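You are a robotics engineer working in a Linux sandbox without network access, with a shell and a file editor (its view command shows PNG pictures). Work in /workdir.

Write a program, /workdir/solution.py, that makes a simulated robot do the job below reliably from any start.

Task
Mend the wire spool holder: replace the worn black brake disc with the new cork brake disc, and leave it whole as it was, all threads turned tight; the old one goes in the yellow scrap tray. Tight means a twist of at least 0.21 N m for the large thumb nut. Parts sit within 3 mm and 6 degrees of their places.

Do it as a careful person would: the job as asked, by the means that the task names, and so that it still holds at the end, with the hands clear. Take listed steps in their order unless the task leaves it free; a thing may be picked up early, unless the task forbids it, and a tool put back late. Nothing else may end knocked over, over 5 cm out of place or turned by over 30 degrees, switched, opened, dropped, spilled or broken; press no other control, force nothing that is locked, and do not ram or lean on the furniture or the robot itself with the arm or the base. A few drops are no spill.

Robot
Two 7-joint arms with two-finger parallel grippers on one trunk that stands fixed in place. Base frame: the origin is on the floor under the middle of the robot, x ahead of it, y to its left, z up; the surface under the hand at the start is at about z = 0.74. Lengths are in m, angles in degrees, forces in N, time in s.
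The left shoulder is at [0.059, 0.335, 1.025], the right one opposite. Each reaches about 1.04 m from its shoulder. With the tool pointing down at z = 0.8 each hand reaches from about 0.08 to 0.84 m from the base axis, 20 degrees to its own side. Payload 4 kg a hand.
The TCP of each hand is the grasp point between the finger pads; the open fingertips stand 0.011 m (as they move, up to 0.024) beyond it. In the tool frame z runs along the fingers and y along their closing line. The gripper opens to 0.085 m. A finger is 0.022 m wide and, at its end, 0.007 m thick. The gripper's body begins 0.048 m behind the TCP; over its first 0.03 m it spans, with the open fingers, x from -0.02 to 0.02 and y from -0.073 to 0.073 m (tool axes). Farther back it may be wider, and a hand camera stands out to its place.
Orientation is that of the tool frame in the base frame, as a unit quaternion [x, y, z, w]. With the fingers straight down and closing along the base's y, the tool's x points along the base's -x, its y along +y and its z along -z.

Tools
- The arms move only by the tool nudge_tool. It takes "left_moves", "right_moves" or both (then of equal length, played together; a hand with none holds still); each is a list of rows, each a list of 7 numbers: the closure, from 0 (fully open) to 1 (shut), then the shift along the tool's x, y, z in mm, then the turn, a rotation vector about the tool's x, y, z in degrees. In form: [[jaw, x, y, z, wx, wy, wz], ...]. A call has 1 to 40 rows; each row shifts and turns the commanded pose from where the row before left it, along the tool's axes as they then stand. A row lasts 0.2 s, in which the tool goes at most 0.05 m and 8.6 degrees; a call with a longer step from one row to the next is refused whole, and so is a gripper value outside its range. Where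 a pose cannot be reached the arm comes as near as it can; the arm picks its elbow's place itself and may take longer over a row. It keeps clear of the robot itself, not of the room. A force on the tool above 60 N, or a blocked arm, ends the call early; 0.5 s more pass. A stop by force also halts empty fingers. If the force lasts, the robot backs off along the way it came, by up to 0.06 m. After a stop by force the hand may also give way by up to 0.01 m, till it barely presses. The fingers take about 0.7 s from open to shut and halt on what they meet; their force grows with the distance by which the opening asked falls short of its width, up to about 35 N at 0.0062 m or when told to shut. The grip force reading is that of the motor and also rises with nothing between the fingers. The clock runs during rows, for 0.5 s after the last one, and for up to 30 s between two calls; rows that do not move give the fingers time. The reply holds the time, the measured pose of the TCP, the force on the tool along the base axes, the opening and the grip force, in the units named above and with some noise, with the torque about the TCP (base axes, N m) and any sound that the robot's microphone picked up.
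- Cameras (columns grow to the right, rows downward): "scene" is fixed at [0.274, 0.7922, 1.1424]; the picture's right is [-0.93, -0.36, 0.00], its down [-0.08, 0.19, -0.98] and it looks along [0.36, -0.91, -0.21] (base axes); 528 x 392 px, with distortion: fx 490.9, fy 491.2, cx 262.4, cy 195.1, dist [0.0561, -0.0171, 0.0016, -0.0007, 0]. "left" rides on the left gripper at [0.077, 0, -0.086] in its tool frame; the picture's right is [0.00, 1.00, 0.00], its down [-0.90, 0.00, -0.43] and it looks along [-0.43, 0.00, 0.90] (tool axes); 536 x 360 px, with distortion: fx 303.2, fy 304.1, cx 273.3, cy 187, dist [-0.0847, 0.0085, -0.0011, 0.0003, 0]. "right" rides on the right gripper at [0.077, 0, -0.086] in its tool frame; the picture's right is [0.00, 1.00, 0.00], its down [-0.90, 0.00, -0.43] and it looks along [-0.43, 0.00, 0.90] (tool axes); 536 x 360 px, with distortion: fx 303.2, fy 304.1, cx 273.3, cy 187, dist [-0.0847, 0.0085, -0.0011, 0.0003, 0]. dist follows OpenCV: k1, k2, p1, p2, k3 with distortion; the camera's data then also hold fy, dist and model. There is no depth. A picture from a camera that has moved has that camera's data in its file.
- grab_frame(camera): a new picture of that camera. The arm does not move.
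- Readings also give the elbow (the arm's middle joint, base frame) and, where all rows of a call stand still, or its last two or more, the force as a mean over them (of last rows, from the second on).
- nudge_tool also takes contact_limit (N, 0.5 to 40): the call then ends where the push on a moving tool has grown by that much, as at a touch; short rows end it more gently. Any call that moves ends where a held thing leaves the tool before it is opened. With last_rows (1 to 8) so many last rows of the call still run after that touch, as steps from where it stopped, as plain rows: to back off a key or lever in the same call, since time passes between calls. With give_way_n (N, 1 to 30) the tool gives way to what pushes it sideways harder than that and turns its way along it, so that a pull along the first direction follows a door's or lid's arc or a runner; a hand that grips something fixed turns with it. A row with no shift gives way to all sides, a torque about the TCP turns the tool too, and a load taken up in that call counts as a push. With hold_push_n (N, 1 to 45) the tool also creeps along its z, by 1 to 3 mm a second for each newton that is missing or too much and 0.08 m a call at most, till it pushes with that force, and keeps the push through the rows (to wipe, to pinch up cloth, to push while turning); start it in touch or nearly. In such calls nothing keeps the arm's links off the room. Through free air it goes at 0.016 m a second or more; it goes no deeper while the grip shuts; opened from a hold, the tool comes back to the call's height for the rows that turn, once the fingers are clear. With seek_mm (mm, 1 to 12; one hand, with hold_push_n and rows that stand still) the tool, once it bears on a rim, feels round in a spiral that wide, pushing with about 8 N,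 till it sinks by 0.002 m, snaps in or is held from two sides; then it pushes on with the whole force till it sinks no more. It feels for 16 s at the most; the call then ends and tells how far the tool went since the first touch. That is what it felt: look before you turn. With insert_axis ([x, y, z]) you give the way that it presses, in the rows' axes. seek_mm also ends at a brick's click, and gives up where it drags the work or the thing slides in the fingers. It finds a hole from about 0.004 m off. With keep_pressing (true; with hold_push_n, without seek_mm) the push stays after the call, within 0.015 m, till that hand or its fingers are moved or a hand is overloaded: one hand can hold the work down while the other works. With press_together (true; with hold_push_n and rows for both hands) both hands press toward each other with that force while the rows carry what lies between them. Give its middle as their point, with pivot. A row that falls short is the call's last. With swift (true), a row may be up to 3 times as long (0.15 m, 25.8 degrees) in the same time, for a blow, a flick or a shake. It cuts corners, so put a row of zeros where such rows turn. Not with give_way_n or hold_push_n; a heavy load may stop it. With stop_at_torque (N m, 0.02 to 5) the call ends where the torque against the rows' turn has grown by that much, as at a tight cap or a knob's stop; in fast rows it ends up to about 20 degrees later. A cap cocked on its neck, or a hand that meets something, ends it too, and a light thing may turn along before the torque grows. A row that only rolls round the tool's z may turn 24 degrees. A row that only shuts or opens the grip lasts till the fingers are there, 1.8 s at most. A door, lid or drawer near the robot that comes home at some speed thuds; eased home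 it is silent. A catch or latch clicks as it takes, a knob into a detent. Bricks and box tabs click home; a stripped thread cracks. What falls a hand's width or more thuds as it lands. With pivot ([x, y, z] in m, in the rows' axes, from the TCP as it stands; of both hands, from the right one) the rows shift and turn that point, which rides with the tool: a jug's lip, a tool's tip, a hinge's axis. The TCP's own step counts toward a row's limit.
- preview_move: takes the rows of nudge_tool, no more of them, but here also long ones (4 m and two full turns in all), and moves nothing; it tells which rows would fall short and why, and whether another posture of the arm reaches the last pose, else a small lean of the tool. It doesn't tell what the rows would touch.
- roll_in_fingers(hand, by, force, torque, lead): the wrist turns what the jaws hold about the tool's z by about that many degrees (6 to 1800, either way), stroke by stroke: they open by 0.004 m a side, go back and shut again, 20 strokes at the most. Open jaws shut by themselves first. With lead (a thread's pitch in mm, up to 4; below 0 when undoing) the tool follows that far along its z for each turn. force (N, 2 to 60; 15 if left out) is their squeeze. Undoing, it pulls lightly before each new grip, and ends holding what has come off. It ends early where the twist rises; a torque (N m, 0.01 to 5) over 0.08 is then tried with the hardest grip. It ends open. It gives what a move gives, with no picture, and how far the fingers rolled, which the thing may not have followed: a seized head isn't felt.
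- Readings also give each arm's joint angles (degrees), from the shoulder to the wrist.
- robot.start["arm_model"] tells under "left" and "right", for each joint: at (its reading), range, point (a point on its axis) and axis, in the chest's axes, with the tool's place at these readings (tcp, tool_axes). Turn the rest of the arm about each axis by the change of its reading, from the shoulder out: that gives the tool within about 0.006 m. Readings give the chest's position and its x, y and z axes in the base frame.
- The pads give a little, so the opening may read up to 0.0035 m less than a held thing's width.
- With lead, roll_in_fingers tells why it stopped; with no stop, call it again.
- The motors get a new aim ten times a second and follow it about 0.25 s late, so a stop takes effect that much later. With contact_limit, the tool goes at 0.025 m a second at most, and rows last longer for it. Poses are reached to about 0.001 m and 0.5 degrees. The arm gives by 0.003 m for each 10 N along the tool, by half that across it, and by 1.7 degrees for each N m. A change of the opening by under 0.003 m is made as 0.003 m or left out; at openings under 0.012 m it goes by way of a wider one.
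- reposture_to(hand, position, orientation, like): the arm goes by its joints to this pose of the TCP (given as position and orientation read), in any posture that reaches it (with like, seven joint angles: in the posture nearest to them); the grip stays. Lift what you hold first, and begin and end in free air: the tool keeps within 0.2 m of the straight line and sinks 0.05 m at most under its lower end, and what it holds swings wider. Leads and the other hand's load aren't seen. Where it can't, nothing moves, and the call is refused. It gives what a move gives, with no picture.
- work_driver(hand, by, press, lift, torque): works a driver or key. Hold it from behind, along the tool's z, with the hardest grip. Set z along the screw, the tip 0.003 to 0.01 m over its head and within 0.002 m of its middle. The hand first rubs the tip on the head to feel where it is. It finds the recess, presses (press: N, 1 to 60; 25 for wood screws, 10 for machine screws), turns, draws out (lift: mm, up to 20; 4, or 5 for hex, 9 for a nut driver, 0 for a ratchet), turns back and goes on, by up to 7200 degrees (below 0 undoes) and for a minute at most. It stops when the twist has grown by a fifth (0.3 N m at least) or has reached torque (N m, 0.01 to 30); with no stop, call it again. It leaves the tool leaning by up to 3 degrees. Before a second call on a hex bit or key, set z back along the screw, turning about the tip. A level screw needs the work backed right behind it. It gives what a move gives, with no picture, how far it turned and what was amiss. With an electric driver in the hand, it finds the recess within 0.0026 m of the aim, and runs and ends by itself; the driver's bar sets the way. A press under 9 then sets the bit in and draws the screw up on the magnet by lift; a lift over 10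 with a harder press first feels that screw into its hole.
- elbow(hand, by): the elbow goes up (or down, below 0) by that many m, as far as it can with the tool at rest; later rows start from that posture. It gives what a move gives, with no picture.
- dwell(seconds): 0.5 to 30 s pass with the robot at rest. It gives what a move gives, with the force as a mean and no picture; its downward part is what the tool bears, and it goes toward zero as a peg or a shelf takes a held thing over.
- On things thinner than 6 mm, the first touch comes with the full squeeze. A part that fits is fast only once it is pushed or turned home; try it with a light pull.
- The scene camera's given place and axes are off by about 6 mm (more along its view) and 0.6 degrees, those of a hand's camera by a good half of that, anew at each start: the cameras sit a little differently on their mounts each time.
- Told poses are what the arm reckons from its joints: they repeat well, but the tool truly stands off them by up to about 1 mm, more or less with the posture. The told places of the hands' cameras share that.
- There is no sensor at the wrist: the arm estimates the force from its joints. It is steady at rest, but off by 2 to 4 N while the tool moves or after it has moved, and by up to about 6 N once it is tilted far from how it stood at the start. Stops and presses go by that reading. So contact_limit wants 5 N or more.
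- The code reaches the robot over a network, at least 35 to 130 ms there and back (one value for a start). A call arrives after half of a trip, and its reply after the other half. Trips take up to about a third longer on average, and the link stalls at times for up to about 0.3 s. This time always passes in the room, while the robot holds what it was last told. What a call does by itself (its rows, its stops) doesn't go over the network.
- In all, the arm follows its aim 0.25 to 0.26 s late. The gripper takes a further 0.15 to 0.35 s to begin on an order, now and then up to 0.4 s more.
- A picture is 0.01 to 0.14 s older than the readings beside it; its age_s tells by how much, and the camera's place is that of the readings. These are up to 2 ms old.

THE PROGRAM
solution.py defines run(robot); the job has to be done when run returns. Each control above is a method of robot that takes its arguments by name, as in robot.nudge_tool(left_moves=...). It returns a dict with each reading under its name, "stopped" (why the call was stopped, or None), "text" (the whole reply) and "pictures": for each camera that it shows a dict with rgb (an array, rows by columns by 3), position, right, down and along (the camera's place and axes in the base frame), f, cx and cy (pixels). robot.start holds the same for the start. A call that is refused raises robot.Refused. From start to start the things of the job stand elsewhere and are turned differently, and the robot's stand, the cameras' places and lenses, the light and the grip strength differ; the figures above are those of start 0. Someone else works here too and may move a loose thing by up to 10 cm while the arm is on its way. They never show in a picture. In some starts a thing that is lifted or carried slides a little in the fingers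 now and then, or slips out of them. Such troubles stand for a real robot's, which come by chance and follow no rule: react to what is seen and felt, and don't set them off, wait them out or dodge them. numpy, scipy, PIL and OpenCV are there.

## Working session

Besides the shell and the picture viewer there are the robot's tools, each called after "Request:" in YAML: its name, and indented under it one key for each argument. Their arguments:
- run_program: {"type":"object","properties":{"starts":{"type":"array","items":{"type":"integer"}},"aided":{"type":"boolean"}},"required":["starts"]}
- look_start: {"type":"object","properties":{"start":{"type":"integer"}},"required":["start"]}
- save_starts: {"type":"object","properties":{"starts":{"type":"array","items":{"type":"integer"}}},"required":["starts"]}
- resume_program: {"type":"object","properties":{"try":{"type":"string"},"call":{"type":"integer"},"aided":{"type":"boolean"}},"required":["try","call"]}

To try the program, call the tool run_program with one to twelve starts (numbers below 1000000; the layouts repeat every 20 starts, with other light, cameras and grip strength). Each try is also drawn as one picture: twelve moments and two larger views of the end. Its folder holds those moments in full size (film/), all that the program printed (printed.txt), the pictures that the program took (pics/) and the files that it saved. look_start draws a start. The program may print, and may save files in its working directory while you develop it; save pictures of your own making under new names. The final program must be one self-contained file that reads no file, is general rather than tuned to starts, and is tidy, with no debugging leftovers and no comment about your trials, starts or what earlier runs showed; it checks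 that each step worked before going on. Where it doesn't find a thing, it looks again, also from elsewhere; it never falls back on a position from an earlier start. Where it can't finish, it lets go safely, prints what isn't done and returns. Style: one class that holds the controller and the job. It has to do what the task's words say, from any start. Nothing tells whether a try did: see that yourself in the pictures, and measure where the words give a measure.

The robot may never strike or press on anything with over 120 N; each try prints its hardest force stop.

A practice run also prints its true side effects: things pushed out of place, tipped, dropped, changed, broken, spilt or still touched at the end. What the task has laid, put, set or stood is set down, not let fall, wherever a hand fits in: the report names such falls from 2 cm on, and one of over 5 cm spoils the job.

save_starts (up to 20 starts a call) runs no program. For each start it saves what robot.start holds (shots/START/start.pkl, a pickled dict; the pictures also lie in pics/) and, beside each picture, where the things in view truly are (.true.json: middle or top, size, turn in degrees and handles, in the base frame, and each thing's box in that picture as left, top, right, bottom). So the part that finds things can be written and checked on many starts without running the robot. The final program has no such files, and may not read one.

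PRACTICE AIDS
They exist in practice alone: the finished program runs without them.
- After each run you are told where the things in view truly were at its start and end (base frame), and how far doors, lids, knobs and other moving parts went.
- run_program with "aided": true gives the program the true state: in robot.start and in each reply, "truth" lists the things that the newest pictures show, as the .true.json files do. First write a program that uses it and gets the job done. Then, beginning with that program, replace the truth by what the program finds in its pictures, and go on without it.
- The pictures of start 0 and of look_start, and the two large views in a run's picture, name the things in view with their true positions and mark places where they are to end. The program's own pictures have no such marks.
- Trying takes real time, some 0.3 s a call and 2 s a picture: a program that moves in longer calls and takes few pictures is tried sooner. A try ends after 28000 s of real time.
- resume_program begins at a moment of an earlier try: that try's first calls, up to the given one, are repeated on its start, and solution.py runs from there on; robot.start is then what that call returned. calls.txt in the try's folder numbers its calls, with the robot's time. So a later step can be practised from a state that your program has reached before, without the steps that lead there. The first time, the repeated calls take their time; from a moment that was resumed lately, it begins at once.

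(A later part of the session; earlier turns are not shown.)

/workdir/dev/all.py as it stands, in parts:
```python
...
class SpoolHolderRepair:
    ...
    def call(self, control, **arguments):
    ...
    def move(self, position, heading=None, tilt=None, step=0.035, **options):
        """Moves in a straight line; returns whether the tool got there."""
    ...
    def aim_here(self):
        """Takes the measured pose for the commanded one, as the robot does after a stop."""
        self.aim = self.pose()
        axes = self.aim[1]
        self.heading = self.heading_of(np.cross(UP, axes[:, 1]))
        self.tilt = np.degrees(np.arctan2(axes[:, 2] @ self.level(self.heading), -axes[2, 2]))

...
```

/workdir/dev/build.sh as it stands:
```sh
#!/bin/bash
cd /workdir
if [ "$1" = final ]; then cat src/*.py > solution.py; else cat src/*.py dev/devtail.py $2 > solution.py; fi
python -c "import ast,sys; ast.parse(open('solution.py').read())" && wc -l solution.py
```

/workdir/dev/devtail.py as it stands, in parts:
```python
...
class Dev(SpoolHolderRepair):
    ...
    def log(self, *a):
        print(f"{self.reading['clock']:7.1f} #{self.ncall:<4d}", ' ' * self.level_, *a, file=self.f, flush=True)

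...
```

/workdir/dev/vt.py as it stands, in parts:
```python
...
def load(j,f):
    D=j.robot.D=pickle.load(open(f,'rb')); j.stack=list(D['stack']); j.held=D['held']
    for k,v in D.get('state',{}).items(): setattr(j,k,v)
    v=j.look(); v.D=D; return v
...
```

```bash
cd /workdir; grep -n "scrap" runs/013_start21/log.txt | head -3; awk '/> scrap/{f=1} f' runs/013_start21/log.txt | head -50 | cut -c1-260; tail -22 runs/013_start21/log.txt | cut -c1-260
```

```text
269:  316.8 #184   > scrap
289:  339.4 #195   ! scrap the arm did not get where it was sent
  316.8 #184   > scrap
  316.8 #184    < heading_for -30  cpu 0.0
  316.8 #184    > travel [ 0.4354 -0.0644  0.97  ] -30 42
  320.4 #185     . nudge_tool 9 [0.4352, -0.0654, 0.9451] F [0.2, -0.3, -1.8] w 0.0498 J [87, 24, 42, 120, -22, 2, -2] 
  321.4 #186     . nudge_tool 1 [0.4351, -0.0656, 0.9708] F [0.2, -0.8, -1.5] w 0.0498 J [93, 23, 49, 118, -20, 7, -3] 
  322.4 #188    LOOK 29 h -30 t 42
  322.4 #188    < find_tray None  cpu 0.0
  322.4 #188    > search tray fn
  323.3 #189     . nudge_tool 1 [0.4349, -0.0655, 0.9708] F [0.2, -0.9, -1.4] w 0.0498 J [93, 23, 49, 118, -20, 7, -3] 
  325.4 #190     . nudge_tool 5 [0.4537, 0.0324, 1.0908] F [-0.2, 0.0, -1.5] w 0.0498 J [145, 5, 112, 115, -4, 25, -2] 
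  330.5 #191     . nudge_tool 21 [0.4799, 0.1796, 1.09] F [-0.1, -0.1, 0.0] w 0.0498 J [156, -31, 108, 78, 29, 91, 136] 
  331.6 #193     LOOK 30 h -180 t 0
  331.6 #193     < find_tray <at=[ 0.5049 -0.1048  0.    ] yaw=-92.29 half=[0.0581 0.0484] area=2465> ERR [  -1.1    4.2 -756. ] tilt None cpu 0.0
  331.6 #193    < search <at=[ 0.5049 -0.1048  0.    ] yaw=-92.29 half=[0.0581 0.0484] area=2465>  cpu 0.1
  331.6 #193    > set_down [ 0.5049 -0.1048  0.    ] 0.756 -30 42
  331.6 #193     > travel [ 0.5012 -0.1021  0.8351] -30 42
  333.2 #194      . nudge_tool 4 [0.4795, 0.1785, 0.9549] F [0.1, -0.2, 0.4] w 0.0498 J [157, -38, 113, 96, 36, 71, 129] 
  339.4 #195      . nudge_tool 21 [0.4996, -0.0837, 0.9565] F [-0.6, 0.8, -1.1] w 0.0498 J [175, -58, 91, 109, 99, 63, -74] 
  339.4 #195     ! travel the arm did not get where it was sent
  339.4 #195    ! set_down the arm did not get where it was sent
  339.4 #195   ! scrap the arm did not get where it was sent
  339.4 #195   > recover
  340.3 #196    . nudge_tool 1 contact_limit=20.0 [0.5013, -0.0825, 0.9576] F [0.3, 0.4, -1.5] w 0.0498 J [175, -58, 91, 109, 98, 63, -74] 
  340.3 #196    > go_home
  341.2 #197     . nudge_tool 1 [0.5013, -0.0825, 0.9573] F [0.3, 0.6, -1.6] w 0.0498 J [175, -58, 91, 109, 98, 63, -74] 
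  343.1 #198     . nudge_tool 6 [0.4916, 0.022, 1.1197] F [0.8, -0.4, -1.2] w 0.0498 J [153, -48, 67, 103, 74, 72, -51] 
  343.1 #199     . reposture_to 0 [0.4916, 0.022, 1.1197] F [0.8, -0.4, -1.2] w 0.0498 J [153, -48, 67, 103, 74, 72, -51] 
  343.1 #199    ! go_home reposture_to was refused: it found no way there; nothing moved
  343.1 #199   ! recover reposture_to was refused: it found no way there; nothing moved
  343.1 #199   > recover
  343.9 #200    . nudge_tool 1 contact_limit=20.0 [0.4916, 0.0218, 1.1196] F [0.7, -0.4, -1.3] w 0.0498 J [153, -48, 67, 103, 74, 72, -51] 
  343.9 #200    > go_home
  344.7 #201     . nudge_tool 1 [0.4916, 0.0218, 1.1195] F [0.9, -0.4, -1.3] w 0.0498 J [153, -48, 67, 103, 74, 72, -51] 
  345.7 #202     . nudge_tool 2 [0.4871, 0.0851, 1.1203] F [0.0, -0.9, -1.8] w 0.0498 J [143, -51, 59, 108, 72, 74, -48] 
  345.7 #203     . reposture_to 0 [0.4871, 0.0851, 1.1203] F [0.0, -0.9, -1.8] w 0.0498 J [143, -51, 59, 108, 72, 74, -48] 
  345.7 #203    ! go_home reposture_to was refused: it found no way there; nothing moved
  345.7 #203   ! recover reposture_to was refused: it found no way there; nothing moved
  345.7 #203   > recover
  346.5 #204    . nudge_tool 1 contact_limit=20.0 [0.4873, 0.0853, 1.1207] F [0.8, -0.8, -1.4] w 0.0498 J [143, -51, 59, 107, 71, 74, -48] 
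  346.5 #204    > go_home
  347.2 #205     . nudge_tool 1 [0.4872, 0.0852, 1.1206] F [0.7, -0.8, -1.4] w 0.0498 J [143, -51, 59, 107, 71, 74, -48] 
  348.4 #206     . nudge_tool 2 [0.4843, 0.1233, 1.1202] F [0.6, -1.3, -1.5] w 0.0498 J [137, -54, 54, 109, 70, 76, -44] 
  348.4 #207     . reposture_to 0 [0.4843, 0.1233, 1.1202] F [0.6, -1.3, -1.5] w 0.0498 J [137, -54, 54, 109, 70, 76, -44] 
  348.4 #207    ! go_home reposture_to was refused: it found no way there; nothing moved
  348.4 #207   ! recover reposture_to was refused: it found no way there; nothing moved
  348.4 #207   > recover
  349.2 #208    . nudge_tool 1 contact_limit=20.0 [0.4842, 0.1231, 1.1201] F [1.1, -1.2, -1.0] w 0.0498 J [137, -54, 54, 110, 70, 76, -45] 
  349.2 #208    > go_home
  349.9 #209     . nudge_tool 1 [0.4842, 0.1231, 1.1201] F [0.7, -1.3, -1.0] w 0.0498 J [137, -54, 54, 110, 70, 76, -45] 
  350.7 #210     . nudge_tool 1 [0.4827, 0.1459, 1.1201] F [1.3, -0.7, -1.0] w 0.0498 J [134, -55, 52, 110, 69, 76, -42] 
  365.1 #235   ! recover reposture_to was refused: it found no way there; nothing moved
  365.1 #235   > recover
  366.0 #236    . nudge_tool 1 contact_limit=20.0 [0.4802, 0.1783, 1.1202] F [0.1, 0.1, -1.0] w 0.0498 J [129, -58, 49, 111, 67, 78, -39] 
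  366.0 #236    > go_home
  366.7 #237     . nudge_tool 1 [0.4802, 0.1783, 1.1202] F [0.2, 0.0, -0.9] w 0.0498 J [129, -58, 49, 111, 67, 78, -39] 
  367.5 #238     . nudge_tool 1 [0.4797, 0.179, 1.1194] F [-0.1, -0.3, -0.9] w 0.0498 J [129, -58, 49, 111, 67, 78, -39] 
  367.5 #239     . reposture_to 0 [0.4797, 0.179, 1.1194] F [-0.1, -0.3, -0.9] w 0.0498 J [129, -58, 49, 111, 67, 78, -39] 
  367.5 #239    ! go_home reposture_to was refused: it found no way there; nothing moved
  367.5 #239   ! recover reposture_to was refused: it found no way there; nothing moved
  367.5 #239   > recover
  368.3 #240    . nudge_tool 1 contact_limit=20.0 [0.4797, 0.179, 1.1194] F [-0.1, -0.2, -0.7] w 0.0498 J [129, -58, 49, 111, 67, 78, -39] 
  368.3 #240    > go_home
  369.1 #241     . nudge_tool 1 [0.4797, 0.179, 1.1194] F [-0.2, -0.2, -0.8] w 0.0498 J [129, -58, 49, 111, 67, 78, -39] 
  369.9 #242     . nudge_tool 1 [0.4798, 0.179, 1.1204] F [0.4, -0.1, -0.9] w 0.0498 J [129, -58, 49, 111, 67, 78, -39] 
  369.9 #243     . reposture_to 0 [0.4798, 0.179, 1.1204] F [0.4, -0.1, -0.9] w 0.0498 J [129, -58, 49, 111, 67, 78, -39] 
  369.9 #243    ! go_home reposture_to was refused: it found no way there; nothing moved
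  369.9 #243   ! recover reposture_to was refused: it found no way there; nothing moved
  369.9 #243   > give_up
  378.5 #244    . nudge_tool 40 contact_limit=7.0 [0.4807, 0.1798, 0.9244] F [2.0, -0.4, -1.5] w 0.0498 J [132, -73, 70, 135, 97, 68, -57] 
  384.7 #245    . nudge_tool 33 contact_limit=7.0 [0.4805, 0.1797, 0.7959] F [-0.7, -0.4, -1.1] w 0.0498 J [136, -91, 90, 142, 125, 71, -62] stopped in row 28 (left hand): the force on the tool changed by as much as was asked; the commanded pose now lies on th
  385.9 #246    . nudge_tool 1 [0.4814, 0.1801, 0.796] F [-0.5, -0.9, -1.6] w 0.0616 J [135, -91, 90, 141, 125, 71, -62] 
  394.0 #247    . nudge_tool 37 contact_limit=20.0 [0.4784, 0.1813, 0.9809] F [0.5, -0.4, -1.7] w 0.0616 J [130, -67, 63, 130, 86, 68, -52] 
```

View /workdir/runs/013_start28/film.png

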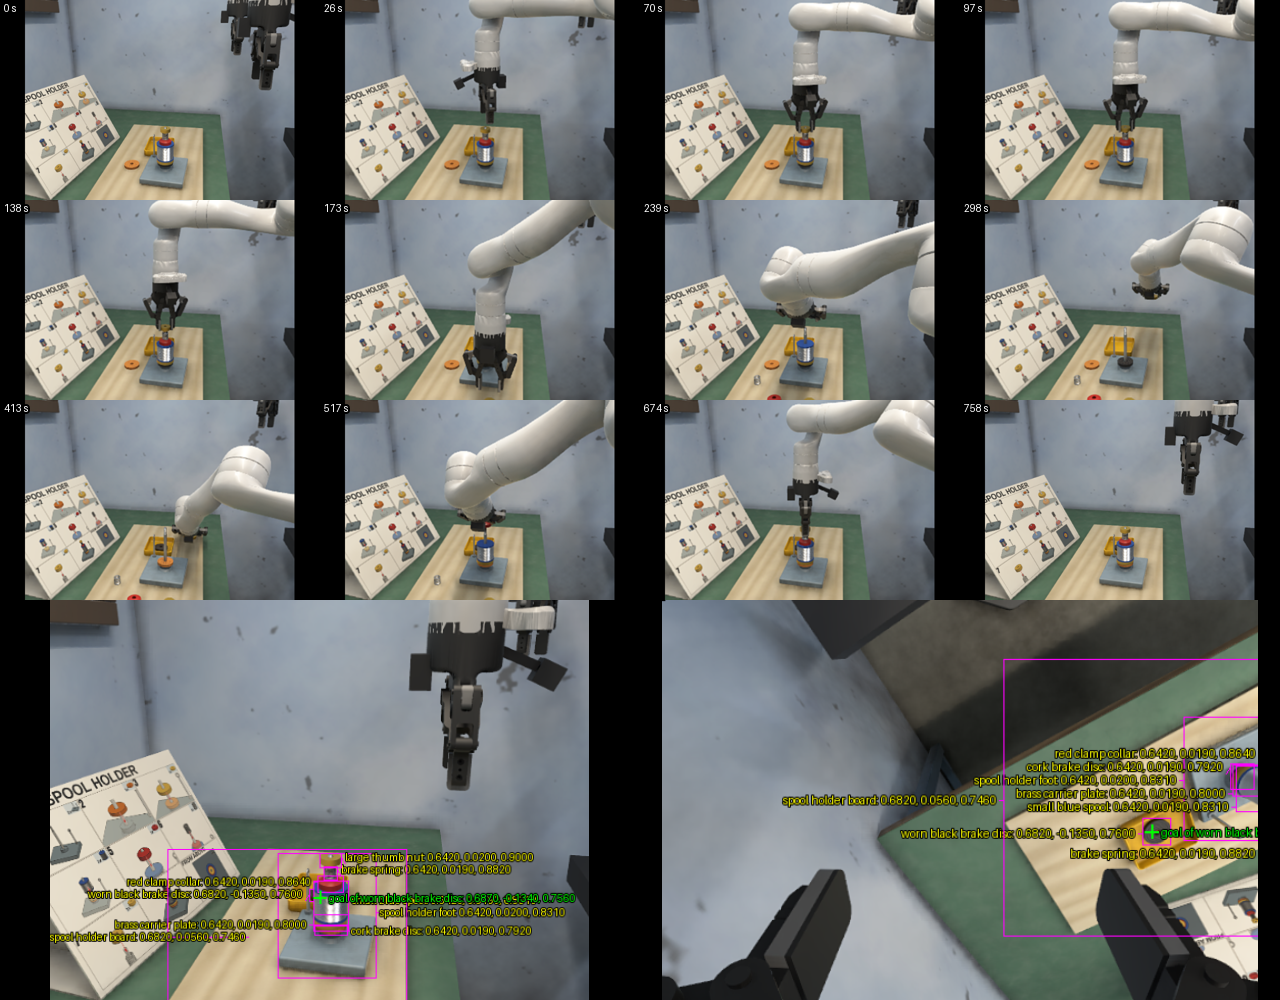

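```bash
cd /workdir; for s in 28 34 36; do echo == $s; awk '/> scrap/{f=1} /> put_on cork/{f=0} f' runs/013_start$s/log.txt | cut -c1-220; done
```

```text
== 28
  329.6 #179   > scrap
  329.6 #179    < heading_for -20  cpu 0.0
  329.6 #179    > travel [ 0.6042 -0.1011  0.97  ] -20 42
  332.9 #180     . nudge_tool 10 [0.6039, -0.1027, 0.9439] F [-0.1, -2.6, 0.6] w 0.0499 J [67, 40, 34, 91, -11, 15, -17] 
  333.7 #181     . nudge_tool 1 [0.6036, -0.1031, 0.9693] F [1.1, -1.8, -1.4] w 0.0499 J [67, 38, 35, 89, -10, 19, -17] 
  334.8 #183    LOOK 29 h -20 t 42
  334.8 #183    < find_tray None  cpu 0.0
  334.8 #183    > search tray fn
  335.8 #184     . nudge_tool 1 [0.6037, -0.1031, 0.9692] F [1.2, -2.0, -1.3] w 0.0499 J [67, 38, 35, 89, -10, 19, -17] 
  337.4 #185     . nudge_tool 5 [0.5533, 0.0095, 1.089] F [-0.4, -2.0, 0.3] w 0.0499 J [74, 15, 43, 100, 0, 28, -15] 
  342.8 #186     . nudge_tool 23 [0.4788, 0.1778, 1.0892] F [1.2, -2.4, 0.5] w 0.0499 J [12, 19, -12, 76, 4, 85, 157] 
  343.9 #188     LOOK 30 h -180 t 0
  343.9 #188     < find_tray <at=[ 0.681 -0.132  0.   ] yaw=-90 half=[0.061 0.048] area=2528> ERR [  -5.    2. -756.] tilt None cpu 0.0
  343.9 #188    < search <at=[ 0.681 -0.132  0.   ] yaw=-90 half=[0.061 0.048] area=2528>  cpu 0.1
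  343.9 #188    > set_down [ 0.681 -0.132  0.   ] 0.756 -20 42
  343.9 #188     > travel [ 0.6768 -0.1306  0.8343] -20 42
  345.8 #189      . nudge_tool 5 [0.4802, 0.1778, 0.9235] F [0.4, -2.2, 0.7] w 0.0499 J [11, 26, -12, 97, 6, 57, 154] 
  351.0 #190      . nudge_tool 23 [0.6776, -0.1326, 0.9245] F [2.4, -1.0, 0.4] w 0.0499 J [66, 53, 47, 75, -44, 26, 7] 
  352.2 #191      . nudge_tool 3 [0.6769, -0.1332, 0.8348] F [0.5, -1.3, 2.4] w 0.0499 J [62, 58, 37, 79, -47, 14, 11] 
  353.4 #193     LOOK 31 h -20 t 42
  353.4 #193     < check_hold [ 0.0004 -0.0001  0.    ] ERR [0.2 0.4 0.3] tilt 13 cpu 0.0
  356.8 #194     . nudge_tool 13 contact_limit=7.0 [0.6777, -0.134, 0.7795] F [-0.7, -1.0, 6.4] w 0.0499 J [58, 62, 29, 79, -48, 6, 13] 
  358.2 #195     . nudge_tool 1 [0.6777, -0.1339, 0.7795] F [0.3, -1.6, -1.1] w 0.0616 J [58, 62, 29, 79, -47, 6, 13] 
  359.2 #196     . nudge_tool 2 [0.6775, -0.132, 0.8158] F [-0.4, -3.3, 0.8] w 0.0616 J [60, 59, 34, 79, -46, 11, 11] 
  360.3 #198     LOOK 32 h -20 t 42
  360.3 #198     < find_part worn disc <at=[ 0.6817 -0.1352  0.76  ] axis=[0. 0. 1.] support=0.9802> ERR [-0.3 -0.2  0. ] tilt 0 cpu 0.0
== 34
  378.9 #199   > scrap
  378.9 #199    < heading_for -50  cpu 0.0
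  378.9 #199    > travel [0.7104 0.1777 0.97  ] -50 42
  380.9 #200     . nudge_tool 6 [0.7108, 0.1753, 0.9444] F [1.5, 2.2, 2.6] w 0.0496 J [-10, 39, -16, 86, -40, 33, 80] 
  381.7 #201     . nudge_tool 1 [0.7099, 0.1743, 0.9699] F [1.6, 2.3, 2.3] w 0.0496 J [-9, 37, -14, 85, -39, 36, 77] 
  382.8 #203    LOOK 32 h -50 t 42
  382.8 #203    < find_tray None  cpu 0.0
  382.8 #203    > search tray fn
  383.8 #204     . nudge_tool 1 [0.7099, 0.1744, 0.9706] F [1.4, 2.4, 1.8] w 0.0496 J [-9, 37, -14, 85, -39, 36, 77] 
  385.4 #205     . nudge_tool 5 [0.6172, 0.1753, 1.09] F [1.2, 2.1, 2.2] w 0.0496 J [-9, 18, -12, 92, -37, 47, 69] 
  389.8 #206     . nudge_tool 19 [0.4799, 0.1761, 1.0902] F [0.9, 1.5, 2.0] w 0.0496 J [0, 21, -31, 75, 11, 87, 150] 
  390.9 #208     LOOK 33 h -180 t 0
  390.9 #208     < find_tray None  cpu 0.0
  392.8 #209     . nudge_tool 6 [0.3598, 0.0461, 1.0895] F [0.6, 1.3, 0.6] w 0.0496 J [17, 17, -36, 81, 10, 85, 127] 
  393.9 #211     LOOK 34 h -180 t 0
  393.9 #211     < find_tray <at=[0.7623 0.1144 0.    ] yaw=-49.76 half=[0.0608 0.0459] area=2012> ERR [  -2.7   -0.6 -756. ] tilt None cpu 0.0
  393.9 #211    < search <at=[0.7623 0.1144 0.    ] yaw=-49.76 half=[0.0608 0.0459] area=2012>  cpu 0.1
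  393.9 #211    > set_down [0.7623 0.1144 0.    ] 0.756 -50 42
  393.9 #211     > travel [0.7599 0.1171 0.8351] -50 42
  395.8 #212      . nudge_tool 5 [0.3595, 0.047, 0.9146] F [-0.3, 0.7, 1.3] w 0.0496 J [21, 26, -32, 104, 17, 55, 120] 
  400.3 #213      . nudge_tool 19 [0.7602, 0.1139, 0.9153] F [0.6, 2.0, 2.0] w 0.0496 J [-3, 48, -17, 75, -32, 31, 69] 
  401.5 #214      . nudge_tool 3 [0.7598, 0.1136, 0.8357] F [1.5, 2.0, 2.9] w 0.0496 J [-6, 56, -22, 79, -33, 21, 76] 
  402.6 #216     LOOK 35 h -50 t 42
  402.6 #216     < check_hold [0.0001 0.0004 0.    ] ERR [0.4 1.8 0.6] tilt 13 cpu 0.0
  406.2 #217     . nudge_tool 13 contact_limit=7.0 [0.7611, 0.1147, 0.7806] F [1.2, 1.1, 4.0] w 0.0496 J [-8, 62, -26, 79, -35, 15, 83] stopped in row 13 (left hand): the force on the tool changed by as much as was asked
  407.4 #218     . nudge_tool 1 [0.7601, 0.1137, 0.7804] F [2.1, 1.5, 2.2] w 0.0615 J [-7, 62, -24, 78, -35, 16, 82] 
  408.4 #219     . nudge_tool 2 [0.7596, 0.1136, 0.8228] F [1.3, 0.9, 1.2] w 0.0615 J [-6, 57, -22, 78, -35, 20, 78] 
  409.5 #221     LOOK 36 h -50 t 42
  409.5 #221     < find_part worn disc <at=[0.7607 0.1102 0.76  ] axis=[0. 0. 1.] support=0.901> ERR [0.7 1.2 0. ] tilt 0 cpu 0.0
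== 36
  321.8 #182   > scrap
  321.8 #182    < heading_for -90  cpu 0.0
  321.8 #182    > travel [ 0.439 -0.014  0.97 ] -90 42
  323.6 #183     . nudge_tool 5 [0.4376, -0.0152, 0.9435] F [-2.8, 1.0, -2.0] w 0.05 J [-25, 66, -91, 109, 59, 42, 12] 
  324.5 #184     . nudge_tool 1 [0.4379, -0.0152, 0.9706] F [-3.3, -0.4, -2.7] w 0.05 J [-26, 64, -94, 107, 56, 45, 13] 
  325.6 #186    LOOK 29 h -90 t 42
  325.6 #186    < find_tray None  cpu 0.0
  325.6 #186    > search tray fn
  326.5 #187     . nudge_tool 1 [0.4378, -0.0151, 0.9702] F [-3.4, -0.5, -2.7] w 0.05 J [-26, 64, -94, 107, 56, 45, 13] 
  328.3 #188     . nudge_tool 5 [0.4544, 0.0628, 1.0904] F [-2.5, -0.4, -2.3] w 0.05 J [-36, 61, -110, 95, 42, 66, 23] 
  331.7 #189     . nudge_tool 14 [0.4792, 0.1788, 1.0897] F [-1.0, -0.8, -1.8] w 0.05 J [-21, 44, -91, 75, 45, 101, 121] 
  332.8 #191     LOOK 30 h -180 t 0
  332.8 #191     < find_tray <at=[ 0.439 -0.093  0.   ] yaw=-90 half=[0.058 0.05 ] area=2592> ERR [   0.    7. -756.] tilt None cpu 0.0
  332.8 #191    < search <at=[ 0.439 -0.093  0.   ] yaw=-90 half=[0.058 0.05 ] area=2592>  cpu 0.1
  332.8 #191    > set_down [ 0.439 -0.093  0.   ] 0.756 -90 42
  332.8 #191     > travel [ 0.4388 -0.0888  0.8356] -90 42
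  335.4 #192      . nudge_tool 5 [0.4815, 0.179, 0.9352] F [-2.1, -0.2, 0.1] w 0.05 J [-23, 54, -84, 95, 54, 82, 112] 
  339.5 #193      . nudge_tool 14 [0.4377, -0.0901, 0.9352] F [-3.1, 0.8, -1.2] w 0.05 J [-10, 50, -67, 103, 28, 25, 33] 
  340.9 #194      . nudge_tool 3 [0.4382, -0.0901, 0.8352] F [-2.4, -1.5, -1.6] w 0.05 J [-4, 58, -55, 107, 34, 11, 34] 
  342.0 #196     LOOK 31 h -90 t 42
  342.0 #196     < check_hold [-0.0003  0.0002  0.    ] ERR [0.1 1.9 0.1] tilt 13 cpu 0.0
  345.4 #197     . nudge_tool 13 contact_limit=7.0 [0.4383, -0.0895, 0.7801] F [-2.2, -0.4, 1.2] w 0.05 J [-1, 62, -49, 108, 36, 4, 35] stopped in row 13 (left hand): the force on the tool changed by as much as was asked
  346.6 #198     . nudge_tool 1 [0.4383, -0.0895, 0.78] F [-2.0, -0.6, 0.0] w 0.062 J [-1, 62, -49, 108, 36, 4, 35] 
  347.6 #199     . nudge_tool 2 [0.4386, -0.0891, 0.8232] F [-3.1, -0.4, -1.7] w 0.062 J [-4, 58, -54, 108, 34, 10, 34] 
  348.7 #201     LOOK 32 h -90 t 42
  348.7 #201     < find_part worn disc <at=[ 0.4384 -0.0941  0.76  ] axis=[0. 0. 1.] support=0.9604> ERR [0.4 1.9 0. ] tilt 0 cpu 0.0
```

```bash
cd /workdir; cat > dev/js.py <<'EOF'
import sys,re,numpy as np
for f in sys.argv[1:]:
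    J=np.array([eval(m) for m in re.findall(r' J (\[.*?\])',open(f+'/log.txt').read())])
    print(f,' '.join('%d..%d'%(a,b) for a,b in zip(J.min(0),J.max(0))))
EOF
python dev/js.py runs/013*; python - <<'EOF'
import pickle
s=pickle.load(open('/workdir/shots/0/start.pkl','rb'))
for k,v in s['arm_model']['left'].items(): print(k,v)
EOF
grep -v "^ *[0-9.]* #[0-9]* *\. " runs/013_start36/log.txt | grep -v "> travel\|LOOK\|heading_for" | cut -c1-200 | head -150
```

```text
runs/013_start21 -68..175 -91..103 -103..113 75..142 -55..125 2..100 -98..156
runs/013_start28 -49..74 15..87 -78..57 29..100 -48..48 6..100 -124..157
runs/013_start34 -65..51 17..103 -112..76 62..114 -74..71 -29..95 -161..150
runs/013_start36 -82..65 -1..105 -110..84 69..123 -55..68 4..101 -95..156
at [-7.34, 11.94, -35.94, 78.66, 7.03, 91.63, 152.07]
range [[-175.0, 175.0], [-126.0, 126.0], [-175.0, 175.0], [2.0, 145.0], [-175.0, 175.0], [-117.0, 117.0], [-175.0, 175.0]]
point [[0.06, 0.33, -0.1284], [0.0593, 0.3353, 0.0], [0.1017, 0.3472, 0.2058], [0.1419, 0.3472, 0.4124], [0.3232, 0.2444, 0.4191], [0.4168, 0.1949, 0.422], [0.4167, 0.1949, 0.2546]]
axis [[0.0, 0.0, -1.0], [-0.1277, 0.9918, 0.0], [0.2052, 0.0264, 0.9784], [0.4661, 0.8764, -0.1214], [0.8842, -0.4663, 0.0281], [0.4665, 0.8845, 0.0009], [0.0002, 0.0009, -1.0]]
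slides [False, False, False, False, False, False, False]
tcp [0.4167, 0.195, 0.1125]
tool_axes [[-1.0, -0.0021, -0.0002], [-0.0021, 1.0, 0.0009], [0.0002, 0.0009, -1.0]]
    0.0 #0     > survey
    1.7 #1      > go_home
    8.1 #7       < fit_holder <at=[0.5101 0.1277 0.    ] yaw=-91.53 support=0.6137>  cpu 0.4
    8.1 #7       < fit_holder <at=[0.5103 0.1278 0.    ] yaw=-5.715 support=0.4805>  cpu 0.4
    8.1 #7       < fit_holder <at=[0.5102 0.1278 0.    ] yaw=90.64 support=0.5213>  cpu 0.4
    8.1 #7       < fit_holder <at=[0.5103 0.1278 0.    ] yaw=175.9 support=0.5057>  cpu 0.4
    8.1 #7      < find_holder <at=[0.5101 0.1277 0.    ] yaw=-91.53 support=0.6137>  cpu 1.7
   34.7 #23     < fit_holder <at=[0.5095 0.1304 0.    ] yaw=-91.34 support=0.7139>  cpu 2.1
   34.7 #23     < fit_holder <at=[0.5095 0.1303 0.    ] yaw=88.8 support=0.6061>  cpu 2.1
   34.7 #23     < fit_holder <at=[0.5095 0.1304 0.    ] yaw=-91.35 support=0.7215>  cpu 2.2
   34.7 #23     < find_tray <at=[ 0.439 -0.094  0.   ] yaw=-90 half=[0.057 0.05 ] area=2554> ERR [   0.    6. -756.] tilt None cpu 0.0
   34.7 #23     < find_part cork disc <at=[0.3737 0.1062 0.756 ] axis=[0. 0. 1.] support=0.8763> ERR [-0.3  2.2  0. ] tilt 0 cpu 0.1
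   34.7 #23    < survey None ([ 0.0007 -0.0007 -0.0027 -0.0006  0.0061  0.0036],<at=[0.5095 0.1304 0.    ] yaw=-91.35 support=0.7215>,<at=[ 0.439 -0.094  0.   ] yaw=-90 half=[0.057 0.05 ] area=2554>,<
   34.7 #23    > undo_nut
   34.7 #23     > reach_round_nut -170
   34.7 #23      > look_at_holder 0 -170
   43.8 #26       < fit_holder <at=[0.5096 0.1303 0.    ] yaw=-91.37 support=0.8037>  cpu 0.4
   43.8 #26      < look_at_holder view ERR [  -0.4    1.3 -831. ] tilt 0 cpu 0.4
   43.8 #26      < find_on_spindle nut <at=[0.5098 0.1302 0.8997] axis=[0. 0. 1.] support=0.9565> ERR [-0.2  1.2 -0.3] tilt 0 cpu 0.1
   43.8 #26      < find_on_spindle nut <at=[0.5097 0.1302 0.8999] axis=[0. 0. 1.] support=0.9565> ERR [-0.3  1.2 -0.1] tilt 0 cpu 0.1
   43.8 #26      < find_on_spindle nut None  cpu 0.0
   47.4 #28     < reach_round_nut <at=[0.5098 0.1302 0.8997] axis=[0. 0. 1.] support=0.9565>  cpu 0.6
  125.7 #54     > thread_holds
  127.6 #56     < thread_holds True  cpu 0.0
  140.2 #60     > thread_holds
  141.2 #61     < thread_holds False  cpu 0.0
  141.2 #61     > lift_off
  143.5 #64      < check_hold [0.0001 0.0004 0.    ] ERR [0.4 0.3 0.7] tilt 0 cpu 0.0
  146.9 #65    > park 0
  146.9 #65     < free_spot (<at=[0.51  0.29  0.759] axis=[0. 0. 1.]>,-90)  cpu 0.1
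  146.9 #65     > set_down [0.51  0.29  0.759] 0.752 -90 0
  152.0 #70      < check_hold [0.0005 0.0011 0.    ] ERR [ 0.   1.3 -0.5] tilt 0 cpu 0.0
  158.7 #75      < find_part nut <at=[0.5118 0.2896 0.759 ] axis=[0. 0. 1.] support=0.869> ERR [-0.2  0.6  0. ] tilt 0 cpu 0.0
  158.7 #75    > take_off
  158.7 #75     > look_at_holder 55
  166.0 #80      < fit_holder <at=[0.5092 0.1308 0.    ] yaw=-91.8 support=0.7273>  cpu 0.3
  166.0 #80      < spindle_tip [0.5092 0.1311 0.    ]  cpu 0.0
  166.0 #80     < look_at_holder view ERR [  -0.8    2.1 -831. ] tilt 0 cpu 0.4
  166.0 #80     < find_on_spindle spring <at=[0.5092 0.1309 0.8824] axis=[0. 0. 1.] support=0.875> ERR [-0.8  1.9  0.4] tilt 0 cpu 0.0
  175.3 #87     > lift_off
  179.2 #90      < check_hold [0.0005 0.0001 0.    ] ERR [ 0.1  2.1 -0.5] tilt 0 cpu 0.0
  179.2 #90    > park 55
  179.2 #90     < free_spot (<at=[0.438 0.266 0.763] axis=[0. 0. 1.]>,-90)  cpu 0.2
  179.2 #90     > set_down [0.438 0.266 0.763] 0.752 -90 55
  183.6 #94      < check_hold [-0.     -0.0005  0.    ] ERR [-0.2  1.7  0.5] tilt 0 cpu 0.0
  190.2 #99      < find_part spring <at=[0.4387 0.2658 0.763 ] axis=[0. 0. 1.] support=0.8137> ERR [-0.3  1.8  0. ] tilt 0 cpu 0.0
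  190.2 #99    > take_off
  190.2 #99     > look_at_holder 55
  196.8 #104     < fit_holder <at=[0.5091 0.131  0.    ] yaw=-91.79 support=0.7069>  cpu 0.3
  196.8 #104     < spindle_tip [0.5093 0.1309 0.    ]  cpu 0.0
  196.8 #104    < look_at_holder view ERR [  -0.7    1.9 -831. ] tilt 0 cpu 0.4
  196.8 #104    < find_on_spindle collar <at=[0.5091 0.131  0.8643] axis=[0. 0. 1.] support=0.7327> ERR [-0.9  2.   0.3] tilt 0 cpu 0.0
  207.3 #111    > lift_off
  211.8 #114     < check_hold [ 0.0002 -0.0005  0.    ] ERR [0.3 1.1 0.7] tilt 0 cpu 0.0
  211.8 #114   > park 55
  211.8 #114    < free_spot (<at=[0.366 0.242 0.759] axis=[0. 0. 1.]>,-90)  cpu 0.3
  211.8 #114    > set_down [0.366 0.242 0.759] 0.752 -90 55
  216.6 #118     < check_hold [0.0001 0.0005 0.    ] ERR [-0.3  1.7  0.5] tilt 0 cpu 0.0
  223.1 #123     < find_part collar <at=[0.3671 0.243  0.759 ] axis=[0. 0. 1.] support=0.72> ERR [-0.9  2.   0. ] tilt 0 cpu 0.0
  223.1 #123   > take_off
  223.1 #123    > look_at_holder 55
  228.4 #128     < fit_holder <at=[0.5091 0.1309 0.    ] yaw=-91.5 support=0.7108>  cpu 0.3
  228.4 #128     < spindle_tip [0.5095 0.1308 0.    ]  cpu 0.0
  228.4 #128    < look_at_holder view ERR [  -0.5    1.8 -831. ] tilt 0 cpu 0.4
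  228.4 #128    < find_on_spindle spool <at=[0.5093 0.1309 0.831 ] axis=[0. 0. 1.] support=0.9412> ERR [-0.7  1.9  0. ] tilt 0 cpu 0.1
  239.5 #133    > lift_off
  246.0 #136     < check_hold [-0.0001 -0.0004  0.    ] ERR [-0.5  2.1  0.4] tilt 0 cpu 0.1
  246.0 #136   > park 55
  246.0 #136    < free_spot (<at=[0.39  0.338 0.778] axis=[0. 0. 1.]>,-90)  cpu 0.1
  246.0 #136    > set_down [0.39  0.338 0.778] 0.752 -90 55
  251.1 #140     < check_hold [0.0003 0.0001 0.    ] ERR [-0.1  1.2  0.6] tilt 0 cpu 0.1
  258.1 #145     < find_part spool <at=[0.3908 0.3393 0.778 ] axis=[0. 0. 1.] support=0.8824> ERR [-0.2  1.3  0. ] tilt 0 cpu 0.1
  258.1 #145   > take_off
  258.1 #145    > look_at_holder 55
  262.9 #149     < fit_holder <at=[0.5095 0.1308 0.    ] yaw=-91.72 support=0.7472>  cpu 0.2
  262.9 #149     < spindle_tip [0.5095 0.131  0.    ]  cpu 0.0
  262.9 #149    < look_at_holder view ERR [  -0.5    2.  -831. ] tilt 0 cpu 0.3
  262.9 #149    < find_on_spindle plate <at=[0.5097 0.1308 0.8009] axis=[0. 0. 1.] support=1> ERR [-0.3  1.8  0.9] tilt 0 cpu 0.0
  275.9 #156    > lift_off
  282.8 #159     < check_hold [ 0.     -0.0009  0.    ] ERR [-0.6  1.9 -0.1] tilt 0 cpu 0.0
  282.8 #159   > park 55
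  282.8 #159    < free_spot (<at=[0.51   0.386  0.7565] axis=[0. 0. 1.]>,-90)  cpu 0.1
  282.8 #159    > set_down [0.51   0.386  0.7565] 0.752 -90 55
  288.0 #163     < check_hold [0.0002 0.0002 0.    ] ERR [ 0.3  1.8 -0.1] tilt 0 cpu 0.0
  294.8 #168     < find_part plate <at=[0.5102 0.3865 0.7565] axis=[0. 0. 1.] support=0.9537> ERR [-0.8  1.5  0.5] tilt 0 cpu 0.0
  294.8 #168   > take_off
  294.8 #168    > look_at_holder 55
  301.9 #173     < fit_holder <at=[0.5095 0.1307 0.    ] yaw=-91.81 support=0.5753>  cpu 0.1
  301.9 #173     < spindle_tip [0.5094 0.131  0.    ]  cpu 0.0
  301.9 #173    < look_at_holder view ERR [  -0.6    2.  -831. ] tilt 0 cpu 0.2
  301.9 #173    < find_on_spindle worn disc <at=[0.5097 0.1306 0.7914] axis=[0. 0. 1.] support=0.7654> ERR [-0.3  1.6 -0.6] tilt 0 cpu 0.0
  314.7 #179    > lift_off
  321.8 #182     < check_hold [ 0.0001 -0.0007  0.    ] ERR [-0.7  1.6  0.1] tilt 0 cpu 0.0
  321.8 #182   > scrap
  325.6 #186    < find_tray None  cpu 0.0
  325.6 #186    > search tray fn
  332.8 #191     < find_tray <at=[ 0.439 -0.093  0.   ] yaw=-90 half=[0.058 0.05 ] area=2592> ERR [   0.    7. -756.] tilt None cpu 0.0
  332.8 #191    < search <at=[ 0.439 -0.093  0.   ] yaw=-90 half=[0.058 0.05 ] area=2592>  cpu 0.1
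  332.8 #191    > set_down [ 0.439 -0.093  0.   ] 0.756 -90 42
  342.0 #196     < check_hold [-0.0003  0.0002  0.    ] ERR [0.1 1.9 0.1] tilt 13 cpu 0.0
  348.7 #201     < find_part worn disc <at=[ 0.4384 -0.0941  0.76  ] axis=[0. 0. 1.] support=0.9604> ERR [0.4 1.9 0. ] tilt 0 cpu 0.0
  348.7 #201   > put_on cork disc
  348.7 #201    > pick cork disc
  348.7 #201     > take cork disc -100 55
  353.0 #205      < find_part cork disc <at=[0.374  0.1062 0.756 ] axis=[0. 0. 1.] support=0.9048> ERR [0.  1.2 0. ] tilt 0 cpu 0.0
  354.2 #207      < find_part cork disc <at=[0.3741 0.1061 0.756 ] axis=[0. 0. 1.] support=0.9143> ERR [0.1 1.1 0. ] tilt 0 cpu 0.0
  362.4 #215      < find_part cork disc <at=[0.3739 0.1064 0.756 ] axis=[0. 0. 1.] support=0.9333> ERR [-0.1  1.4  0. ] tilt 0 cpu 0.0
  364.5 #216     < take True  cpu 0.2
  364.5 #216    > lower_onto_spindle -90 0.788
  369.7 #221     < check_hold [-0.0002 -0.0008  0.    ] ERR [-0.5  1.6 -0.6] tilt 0 cpu 0.0
  388.1 #229    > look_at_holder 55
  390.1 #232     < fit_holder <at=[0.509  0.1308 0.    ] yaw=-91.49 support=0.7152>  cpu 0.1
  390.1 #232     < spindle_tip [0.5093 0.1311 0.    ]  cpu 0.0
  390.1 #232    < look_at_holder view ERR [  -0.7    2.1 -831. ] tilt 0 cpu 0.2
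  390.1 #232    < find_on_spindle cork disc <at=[0.5086 0.1308 0.7915] axis=[0. 0. 1.] support=0.962> ERR [-0.4  1.8 -0.5] tilt 0 cpu 0.0
  390.1 #232   > put_on plate
  390.1 #232    > pick plate
  390.1 #232     > take plate -90 55
  397.4 #237      < find_part plate <at=[0.5103 0.3869 0.7565] axis=[0. 0. 1.] support=0.9346> ERR [-0.7  1.9  0.5] tilt 0 cpu 0.0
  398.6 #239      < find_part plate <at=[0.5103 0.3869 0.7565] axis=[0. 0. 1.] support=0.9346> ERR [-0.7  1.9  0.5] tilt 0 cpu 0.0
  403.9 #244      < find_part plate <at=[0.5103 0.3867 0.7565] axis=[0. 0. 1.] support=0.8962> ERR [-0.7  1.7  0.5] tilt 0 cpu 0.0
  405.8 #245     < take True  cpu 0.2
  405.8 #245    > lower_onto_spindle -90 0.796
  412.0 #250     < check_hold [-0.0001  0.0001  0.    ] ERR [0.3 2.5 0.2] tilt 0 cpu 0.0
  427.1 #255    > look_at_holder 55
  428.2 #257     < fit_holder <at=[0.5095 0.1308 0.    ] yaw=-91.61 support=0.765>  cpu 0.2
  428.2 #257     < spindle_tip [0.5094 0.1313 0.    ]  cpu 0.0
  428.2 #257    < look_at_holder view ERR [  -0.6    2.3 -831. ] tilt 0 cpu 0.2
  428.2 #257    < find_on_spindle plate <at=[0.5098 0.1308 0.801 ] axis=[0. 0. 1.] support=1> ERR [-0.2  1.8  1. ] tilt 0 cpu 0.0
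  428.2 #257   > put_on spool
  428.2 #257    > pick spool
  428.2 #257     > take spool -90 55
  433.0 #261      < find_part spool <at=[0.3909 0.3392 0.778 ] axis=[0. 0. 1.] support=0.8696> ERR [-0.1  1.2  0. ] tilt 0 cpu 0.1
  434.2 #263      < find_part spool <at=[0.3909 0.3392 0.778 ] axis=[0. 0. 1.] support=0.8986> ERR [-0.1  1.2  0. ] tilt 0 cpu 0.1
  441.4 #268      < find_part spool <at=[0.3912 0.339  0.778 ] axis=[0. 0. 1.] support=0.8651> ERR [0.2 1.  0. ] tilt 0 cpu 0.1
  443.3 #269     < take True  cpu 0.4
  443.3 #269    > lower_onto_spindle -90 0.805
  449.4 #274     < check_hold [0.0004 0.0001 0.    ] ERR [ 0.6  1.9 -0.8] tilt 0 cpu 0.1
  466.3 #282    > look_at_holder 55
  468.3 #285     < fit_holder <at=[0.5094 0.131  0.    ] yaw=-91.62 support=0.6861>  cpu 0.3
  468.3 #285     < spindle_tip [0.5095 0.1311 0.    ]  cpu 0.0
  468.3 #285    < look_at_holder view ERR [  -0.5    2.1 -831. ] tilt 0 cpu 0.3
  468.3 #285    < find_on_spindle spool <at=[0.5096 0.1311 0.8308] axis=[0. 0. 1.] support=0.9292> ERR [-0.4  2.1 -0.2] tilt 0 cpu 0.1
  468.3 #285   > put_on collar
  468.3 #285    > pick collar
  468.3 #285     > take collar -90 55
  475.8 #290      < find_part collar <at=[0.3671 0.2432 0.759 ] axis=[0. 0. 1.] support=0.7302> ERR [-0.9  2.2  0. ] tilt 0 cpu 0.0
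  477.0 #292      < find_part collar <at=[0.3672 0.2431 0.759 ] axis=[0. 0. 1.] support=0.7143> ERR [-0.8  2.1  0. ] tilt 0 cpu 0.1
  482.5 #297      < find_part collar <at=[0.3672 0.2429 0.759 ] axis=[0. 0. 1.] support=0.664> ERR [-0.8  1.9  0. ] tilt 0 cpu 0.0
  484.3 #298     < take True  cpu 0.3
```

```bash
cd /workdir; sed -n '183,200p' runs/013_start21/calls.txt | cut -c1-200; cat > /tmp/x.py <<'EOF'


def run(robot):
    j = Dev(robot); j.aim_here()
    def show(tag): print(tag, j.reading['clock'], [round(a) for a in j.reading['left_joint angles']], j.reading['left_elbow'], j.reading['left_position'], (j.reading.get('stopped') or '')[:100])
    def tr(tag, f):
        try: f()
        except RuntimeError as e: print(tag, e)
        show(tag)
    j.jaw = 1.0
    show('start')
    tr('move', lambda: j.move([0.48, 0.18, 1.09], -180., 0.))
    tr('elbow', lambda: print(j.call('elbow', hand='left', by=0.3)['text'][:300]))
    j.aim_here()
    tr('home', j.go_home)
    tr('elbow', lambda: print(j.call('elbow', hand='left', by=0.3)['text'][:300]))
    j.aim_here()
    for p, h, t in (([0.5, 0.09, 0.96], -90., 55.), ([0.6, 0.3, 0.96], -90., 55.), ([0.5, -0.11, 0.96], -90., 42.), ([0.5, -0.11, 0.85], -90., 42.), ([0.5, -0.11, 0.96], -90., 42.), ([0.39, 0.17, 0.96], -90., 55.), ([0.5, 0.09, 0.96], -90., 0.)):
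        tr('move', lambda: j.move(p, h, t))
        tr('elbow', lambda: j.call('elbow', hand='left', by=0.3))
EOF
dev/build.sh dev /tmp/x.py
```

```text
183 316.8 s dwell
184 316.8 s grab_frame
185 320.4 s nudge_tool
186 321.4 s nudge_tool
187 322.4 s dwell
188 322.5 s grab_frame
189 323.3 s nudge_tool
190 325.4 s nudge_tool
191 330.5 s nudge_tool
192 331.6 s dwell
193 331.6 s grab_frame
194 333.2 s nudge_tool
195 339.4 s nudge_tool
196 340.3 s nudge_tool
197 341.2 s nudge_tool
198 343.1 s nudge_tool
199 343.9 s nudge_tool
200 344.7 s nudge_tool
1458 solution.py
```

Request:
resume_program:
  try: "013_start21"
  call: 198
  aided: true

```text
start 21: the program ran to its end; ended at 381 s after 20 calls; force stops 0; side effects: worn disc is still touched; picture: runs/014_start21/film.png
truly, at the start (base frame, m): spool holder foot middle [0.502, 0.091, 0.831], turned -115.0 degrees; cork brake disc middle [0.455, 0.331, 0.756], turned -7.0 degrees; brass carrier plate middle [0.502, 0.091, 0.8], turned -115.0 degrees; small blue spool middle [0.502, 0.091, 0.831], turned -115.0 degrees; red clamp collar middle [0.502, 0.091, 0.864], turned -115.0 degrees; brake spring middle [0.502, 0.091, 0.882], turned -115.0 degrees; large thumb nut middle [0.502, 0.091, 0.9], turned -115.0 degrees; worn black brake disc middle [0.502, 0.091, 0.792], turned -115.0 degrees; scrap tray top [0.506, -0.109, 0.756], turned -92.0 degrees; yellow scrap tray middle [0.506, -0.109, 0.764], turned -92.0 degrees
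truly, at the end (base frame, m): spool holder foot middle [0.502, 0.091, 0.831], turned -115.0 degrees; cork brake disc middle [0.455, 0.331, 0.756], turned -7.0 degrees; brass carrier plate middle [0.439, 0.241, 0.756], turned -116.0 degrees; small blue spool middle [0.559, 0.312, 0.778], turned -115.0 degrees; red clamp collar middle [0.582, 0.217, 0.759], turned -115.0 degrees; brake spring middle [0.63, 0.049, 0.763], turned -115.0 degrees; large thumb nut middle [0.389, 0.17, 0.759], turned 123.0 degrees; worn black brake disc middle [0.5, 0.1, 0.941], turned -130.0 degrees; scrap tray top [0.506, -0.109, 0.756], turned -92.0 degrees; spool holder board middle [0.513, 0.08, 0.746], turned -92.0 degrees; yellow scrap tray middle [0.506, -0.109, 0.764], turned -92.0 degrees; spool holder leaflet middle [0.834, 0.067, 0.873], turned -83.0 degrees
start 343.1 [153, -48, 67, 103, 74, 72, -51] [0.3388, 0.459, 1.312] [0.4917, 0.0218, 1.1196] 
move 347.8 [155, -45, 84, 77, 46, 103, 121] [0.3323, 0.446, 1.325] [0.4801, 0.1802, 1.091] 
clock: 350.7
left_position: [0.4805, 0.1803, 1.0909]
left_orientation: [0.003, 1.0, 0.0, -0.002]
left_force: [-0.2, 0.0, -0.5]
left_wrist_torque: [0.1, 0.12, -0.04]
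left_gripper_width: 0.0498
left_gripper_force: 30.5
left_joint angles: [174.1, -20.5, 146.2, 76.7, 11.2, 86.3, 153.4]
left_elbow: [0.20
elbow 350.7 [174, -20, 146, 77, 11, 86, 153] [0.2051, 0.3279, 1.4201] [0.4805, 0.1803, 1.0909] 
home reposture_to was refused: it found no way there; nothing moved
home 352.2 [172, -21, 141, 72, 13, 92, 152] [0.2079, 0.3351, 1.4192] [0.4803, 0.18, 1.1203] 
clock: 353.2
left_position: [0.4803, 0.18, 1.1201]
left_orientation: [0.003, 1.0, 0.0, -0.002]
left_force: [0.5, 0.7, -0.6]
left_wrist_torque: [-0.05, 0.11, 0.01]
left_gripper_width: 0.0498
left_gripper_force: 30.3
left_joint angles: [171.8, -21.0, 141.2, 71.7, 12.9, 91.9, 152.0]
left_elbow: [0.2079
elbow 353.2 [172, -21, 141, 72, 13, 92, 152] [0.2079, 0.3351, 1.4192] [0.4803, 0.18, 1.1201] 
move 356.9 [142, -45, 127, 107, -31, 42, 109] [0.3011, 0.5, 1.3262] [0.5005, 0.0907, 0.9597] 
elbow 358.9 [163, -35, 162, 106, -55, 59, 130] [0.293, 0.3829, 1.3719] [0.5004, 0.0903, 0.9599] 
move 360.9 [139, -53, 147, 74, -27, 78, 116] [0.3208, 0.5369, 1.283] [0.5992, 0.3012, 0.9595] 
elbow 362.3 [147, -50, 164, 74, -39, 83, 124] [0.3369, 0.4882, 1.2998] [0.5993, 0.3008, 0.9598] 
move 365.6 [176, -44, 128, 92, -3, 33, 61] [0.3519, 0.3371, 1.328] [0.5009, -0.1097, 0.9599] 
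elbow 366.5 [176, -44, 128, 92, -3, 33, 61] [0.3519, 0.3371, 1.328] [0.5007, -0.1097, 0.9598] 
move 367.9 [175, -57, 128, 97, 12, 20, 56] [0.4121, 0.3431, 1.2561] [0.5008, -0.1099, 0.85] 
elbow 368.7 [176, -57, 128, 97, 12, 20, 56] [0.4111, 0.342, 1.256] [0.5005, -0.1098, 0.8497] 
move 370.8 [173, -48, 122, 92, 8, 33, 53] [0.3661, 0.353, 1.313] [0.5, -0.11, 0.9586] 
elbow 371.8 [173, -47, 123, 92, 5, 33, 55] [0.3621, 0.35, 1.3169] [0.5007, -0.109, 0.9588] 
move 374.3 [113, -58, 97, 125, 4, 36, 81] [0.206, 0.65, 1.2559] [0.3894, 0.1701, 0.9592] 
elbow 377.8 [142, -27, 156, 124, -50, 60, 142] [0.2179, 0.4321, 1.4019] [0.3894, 0.17, 0.9592] 
move 380.3 [176, -40, 125, 84, 33, 74, 36] [0.3242, 0.335, 1.3531] [0.5003, 0.0902, 0.9599] 
elbow 381.1 [176, -39, 125, 84, 33, 74, 37] [0.3231, 0.3352, 1.3531] [0.4999, 0.0908, 0.9594]
```

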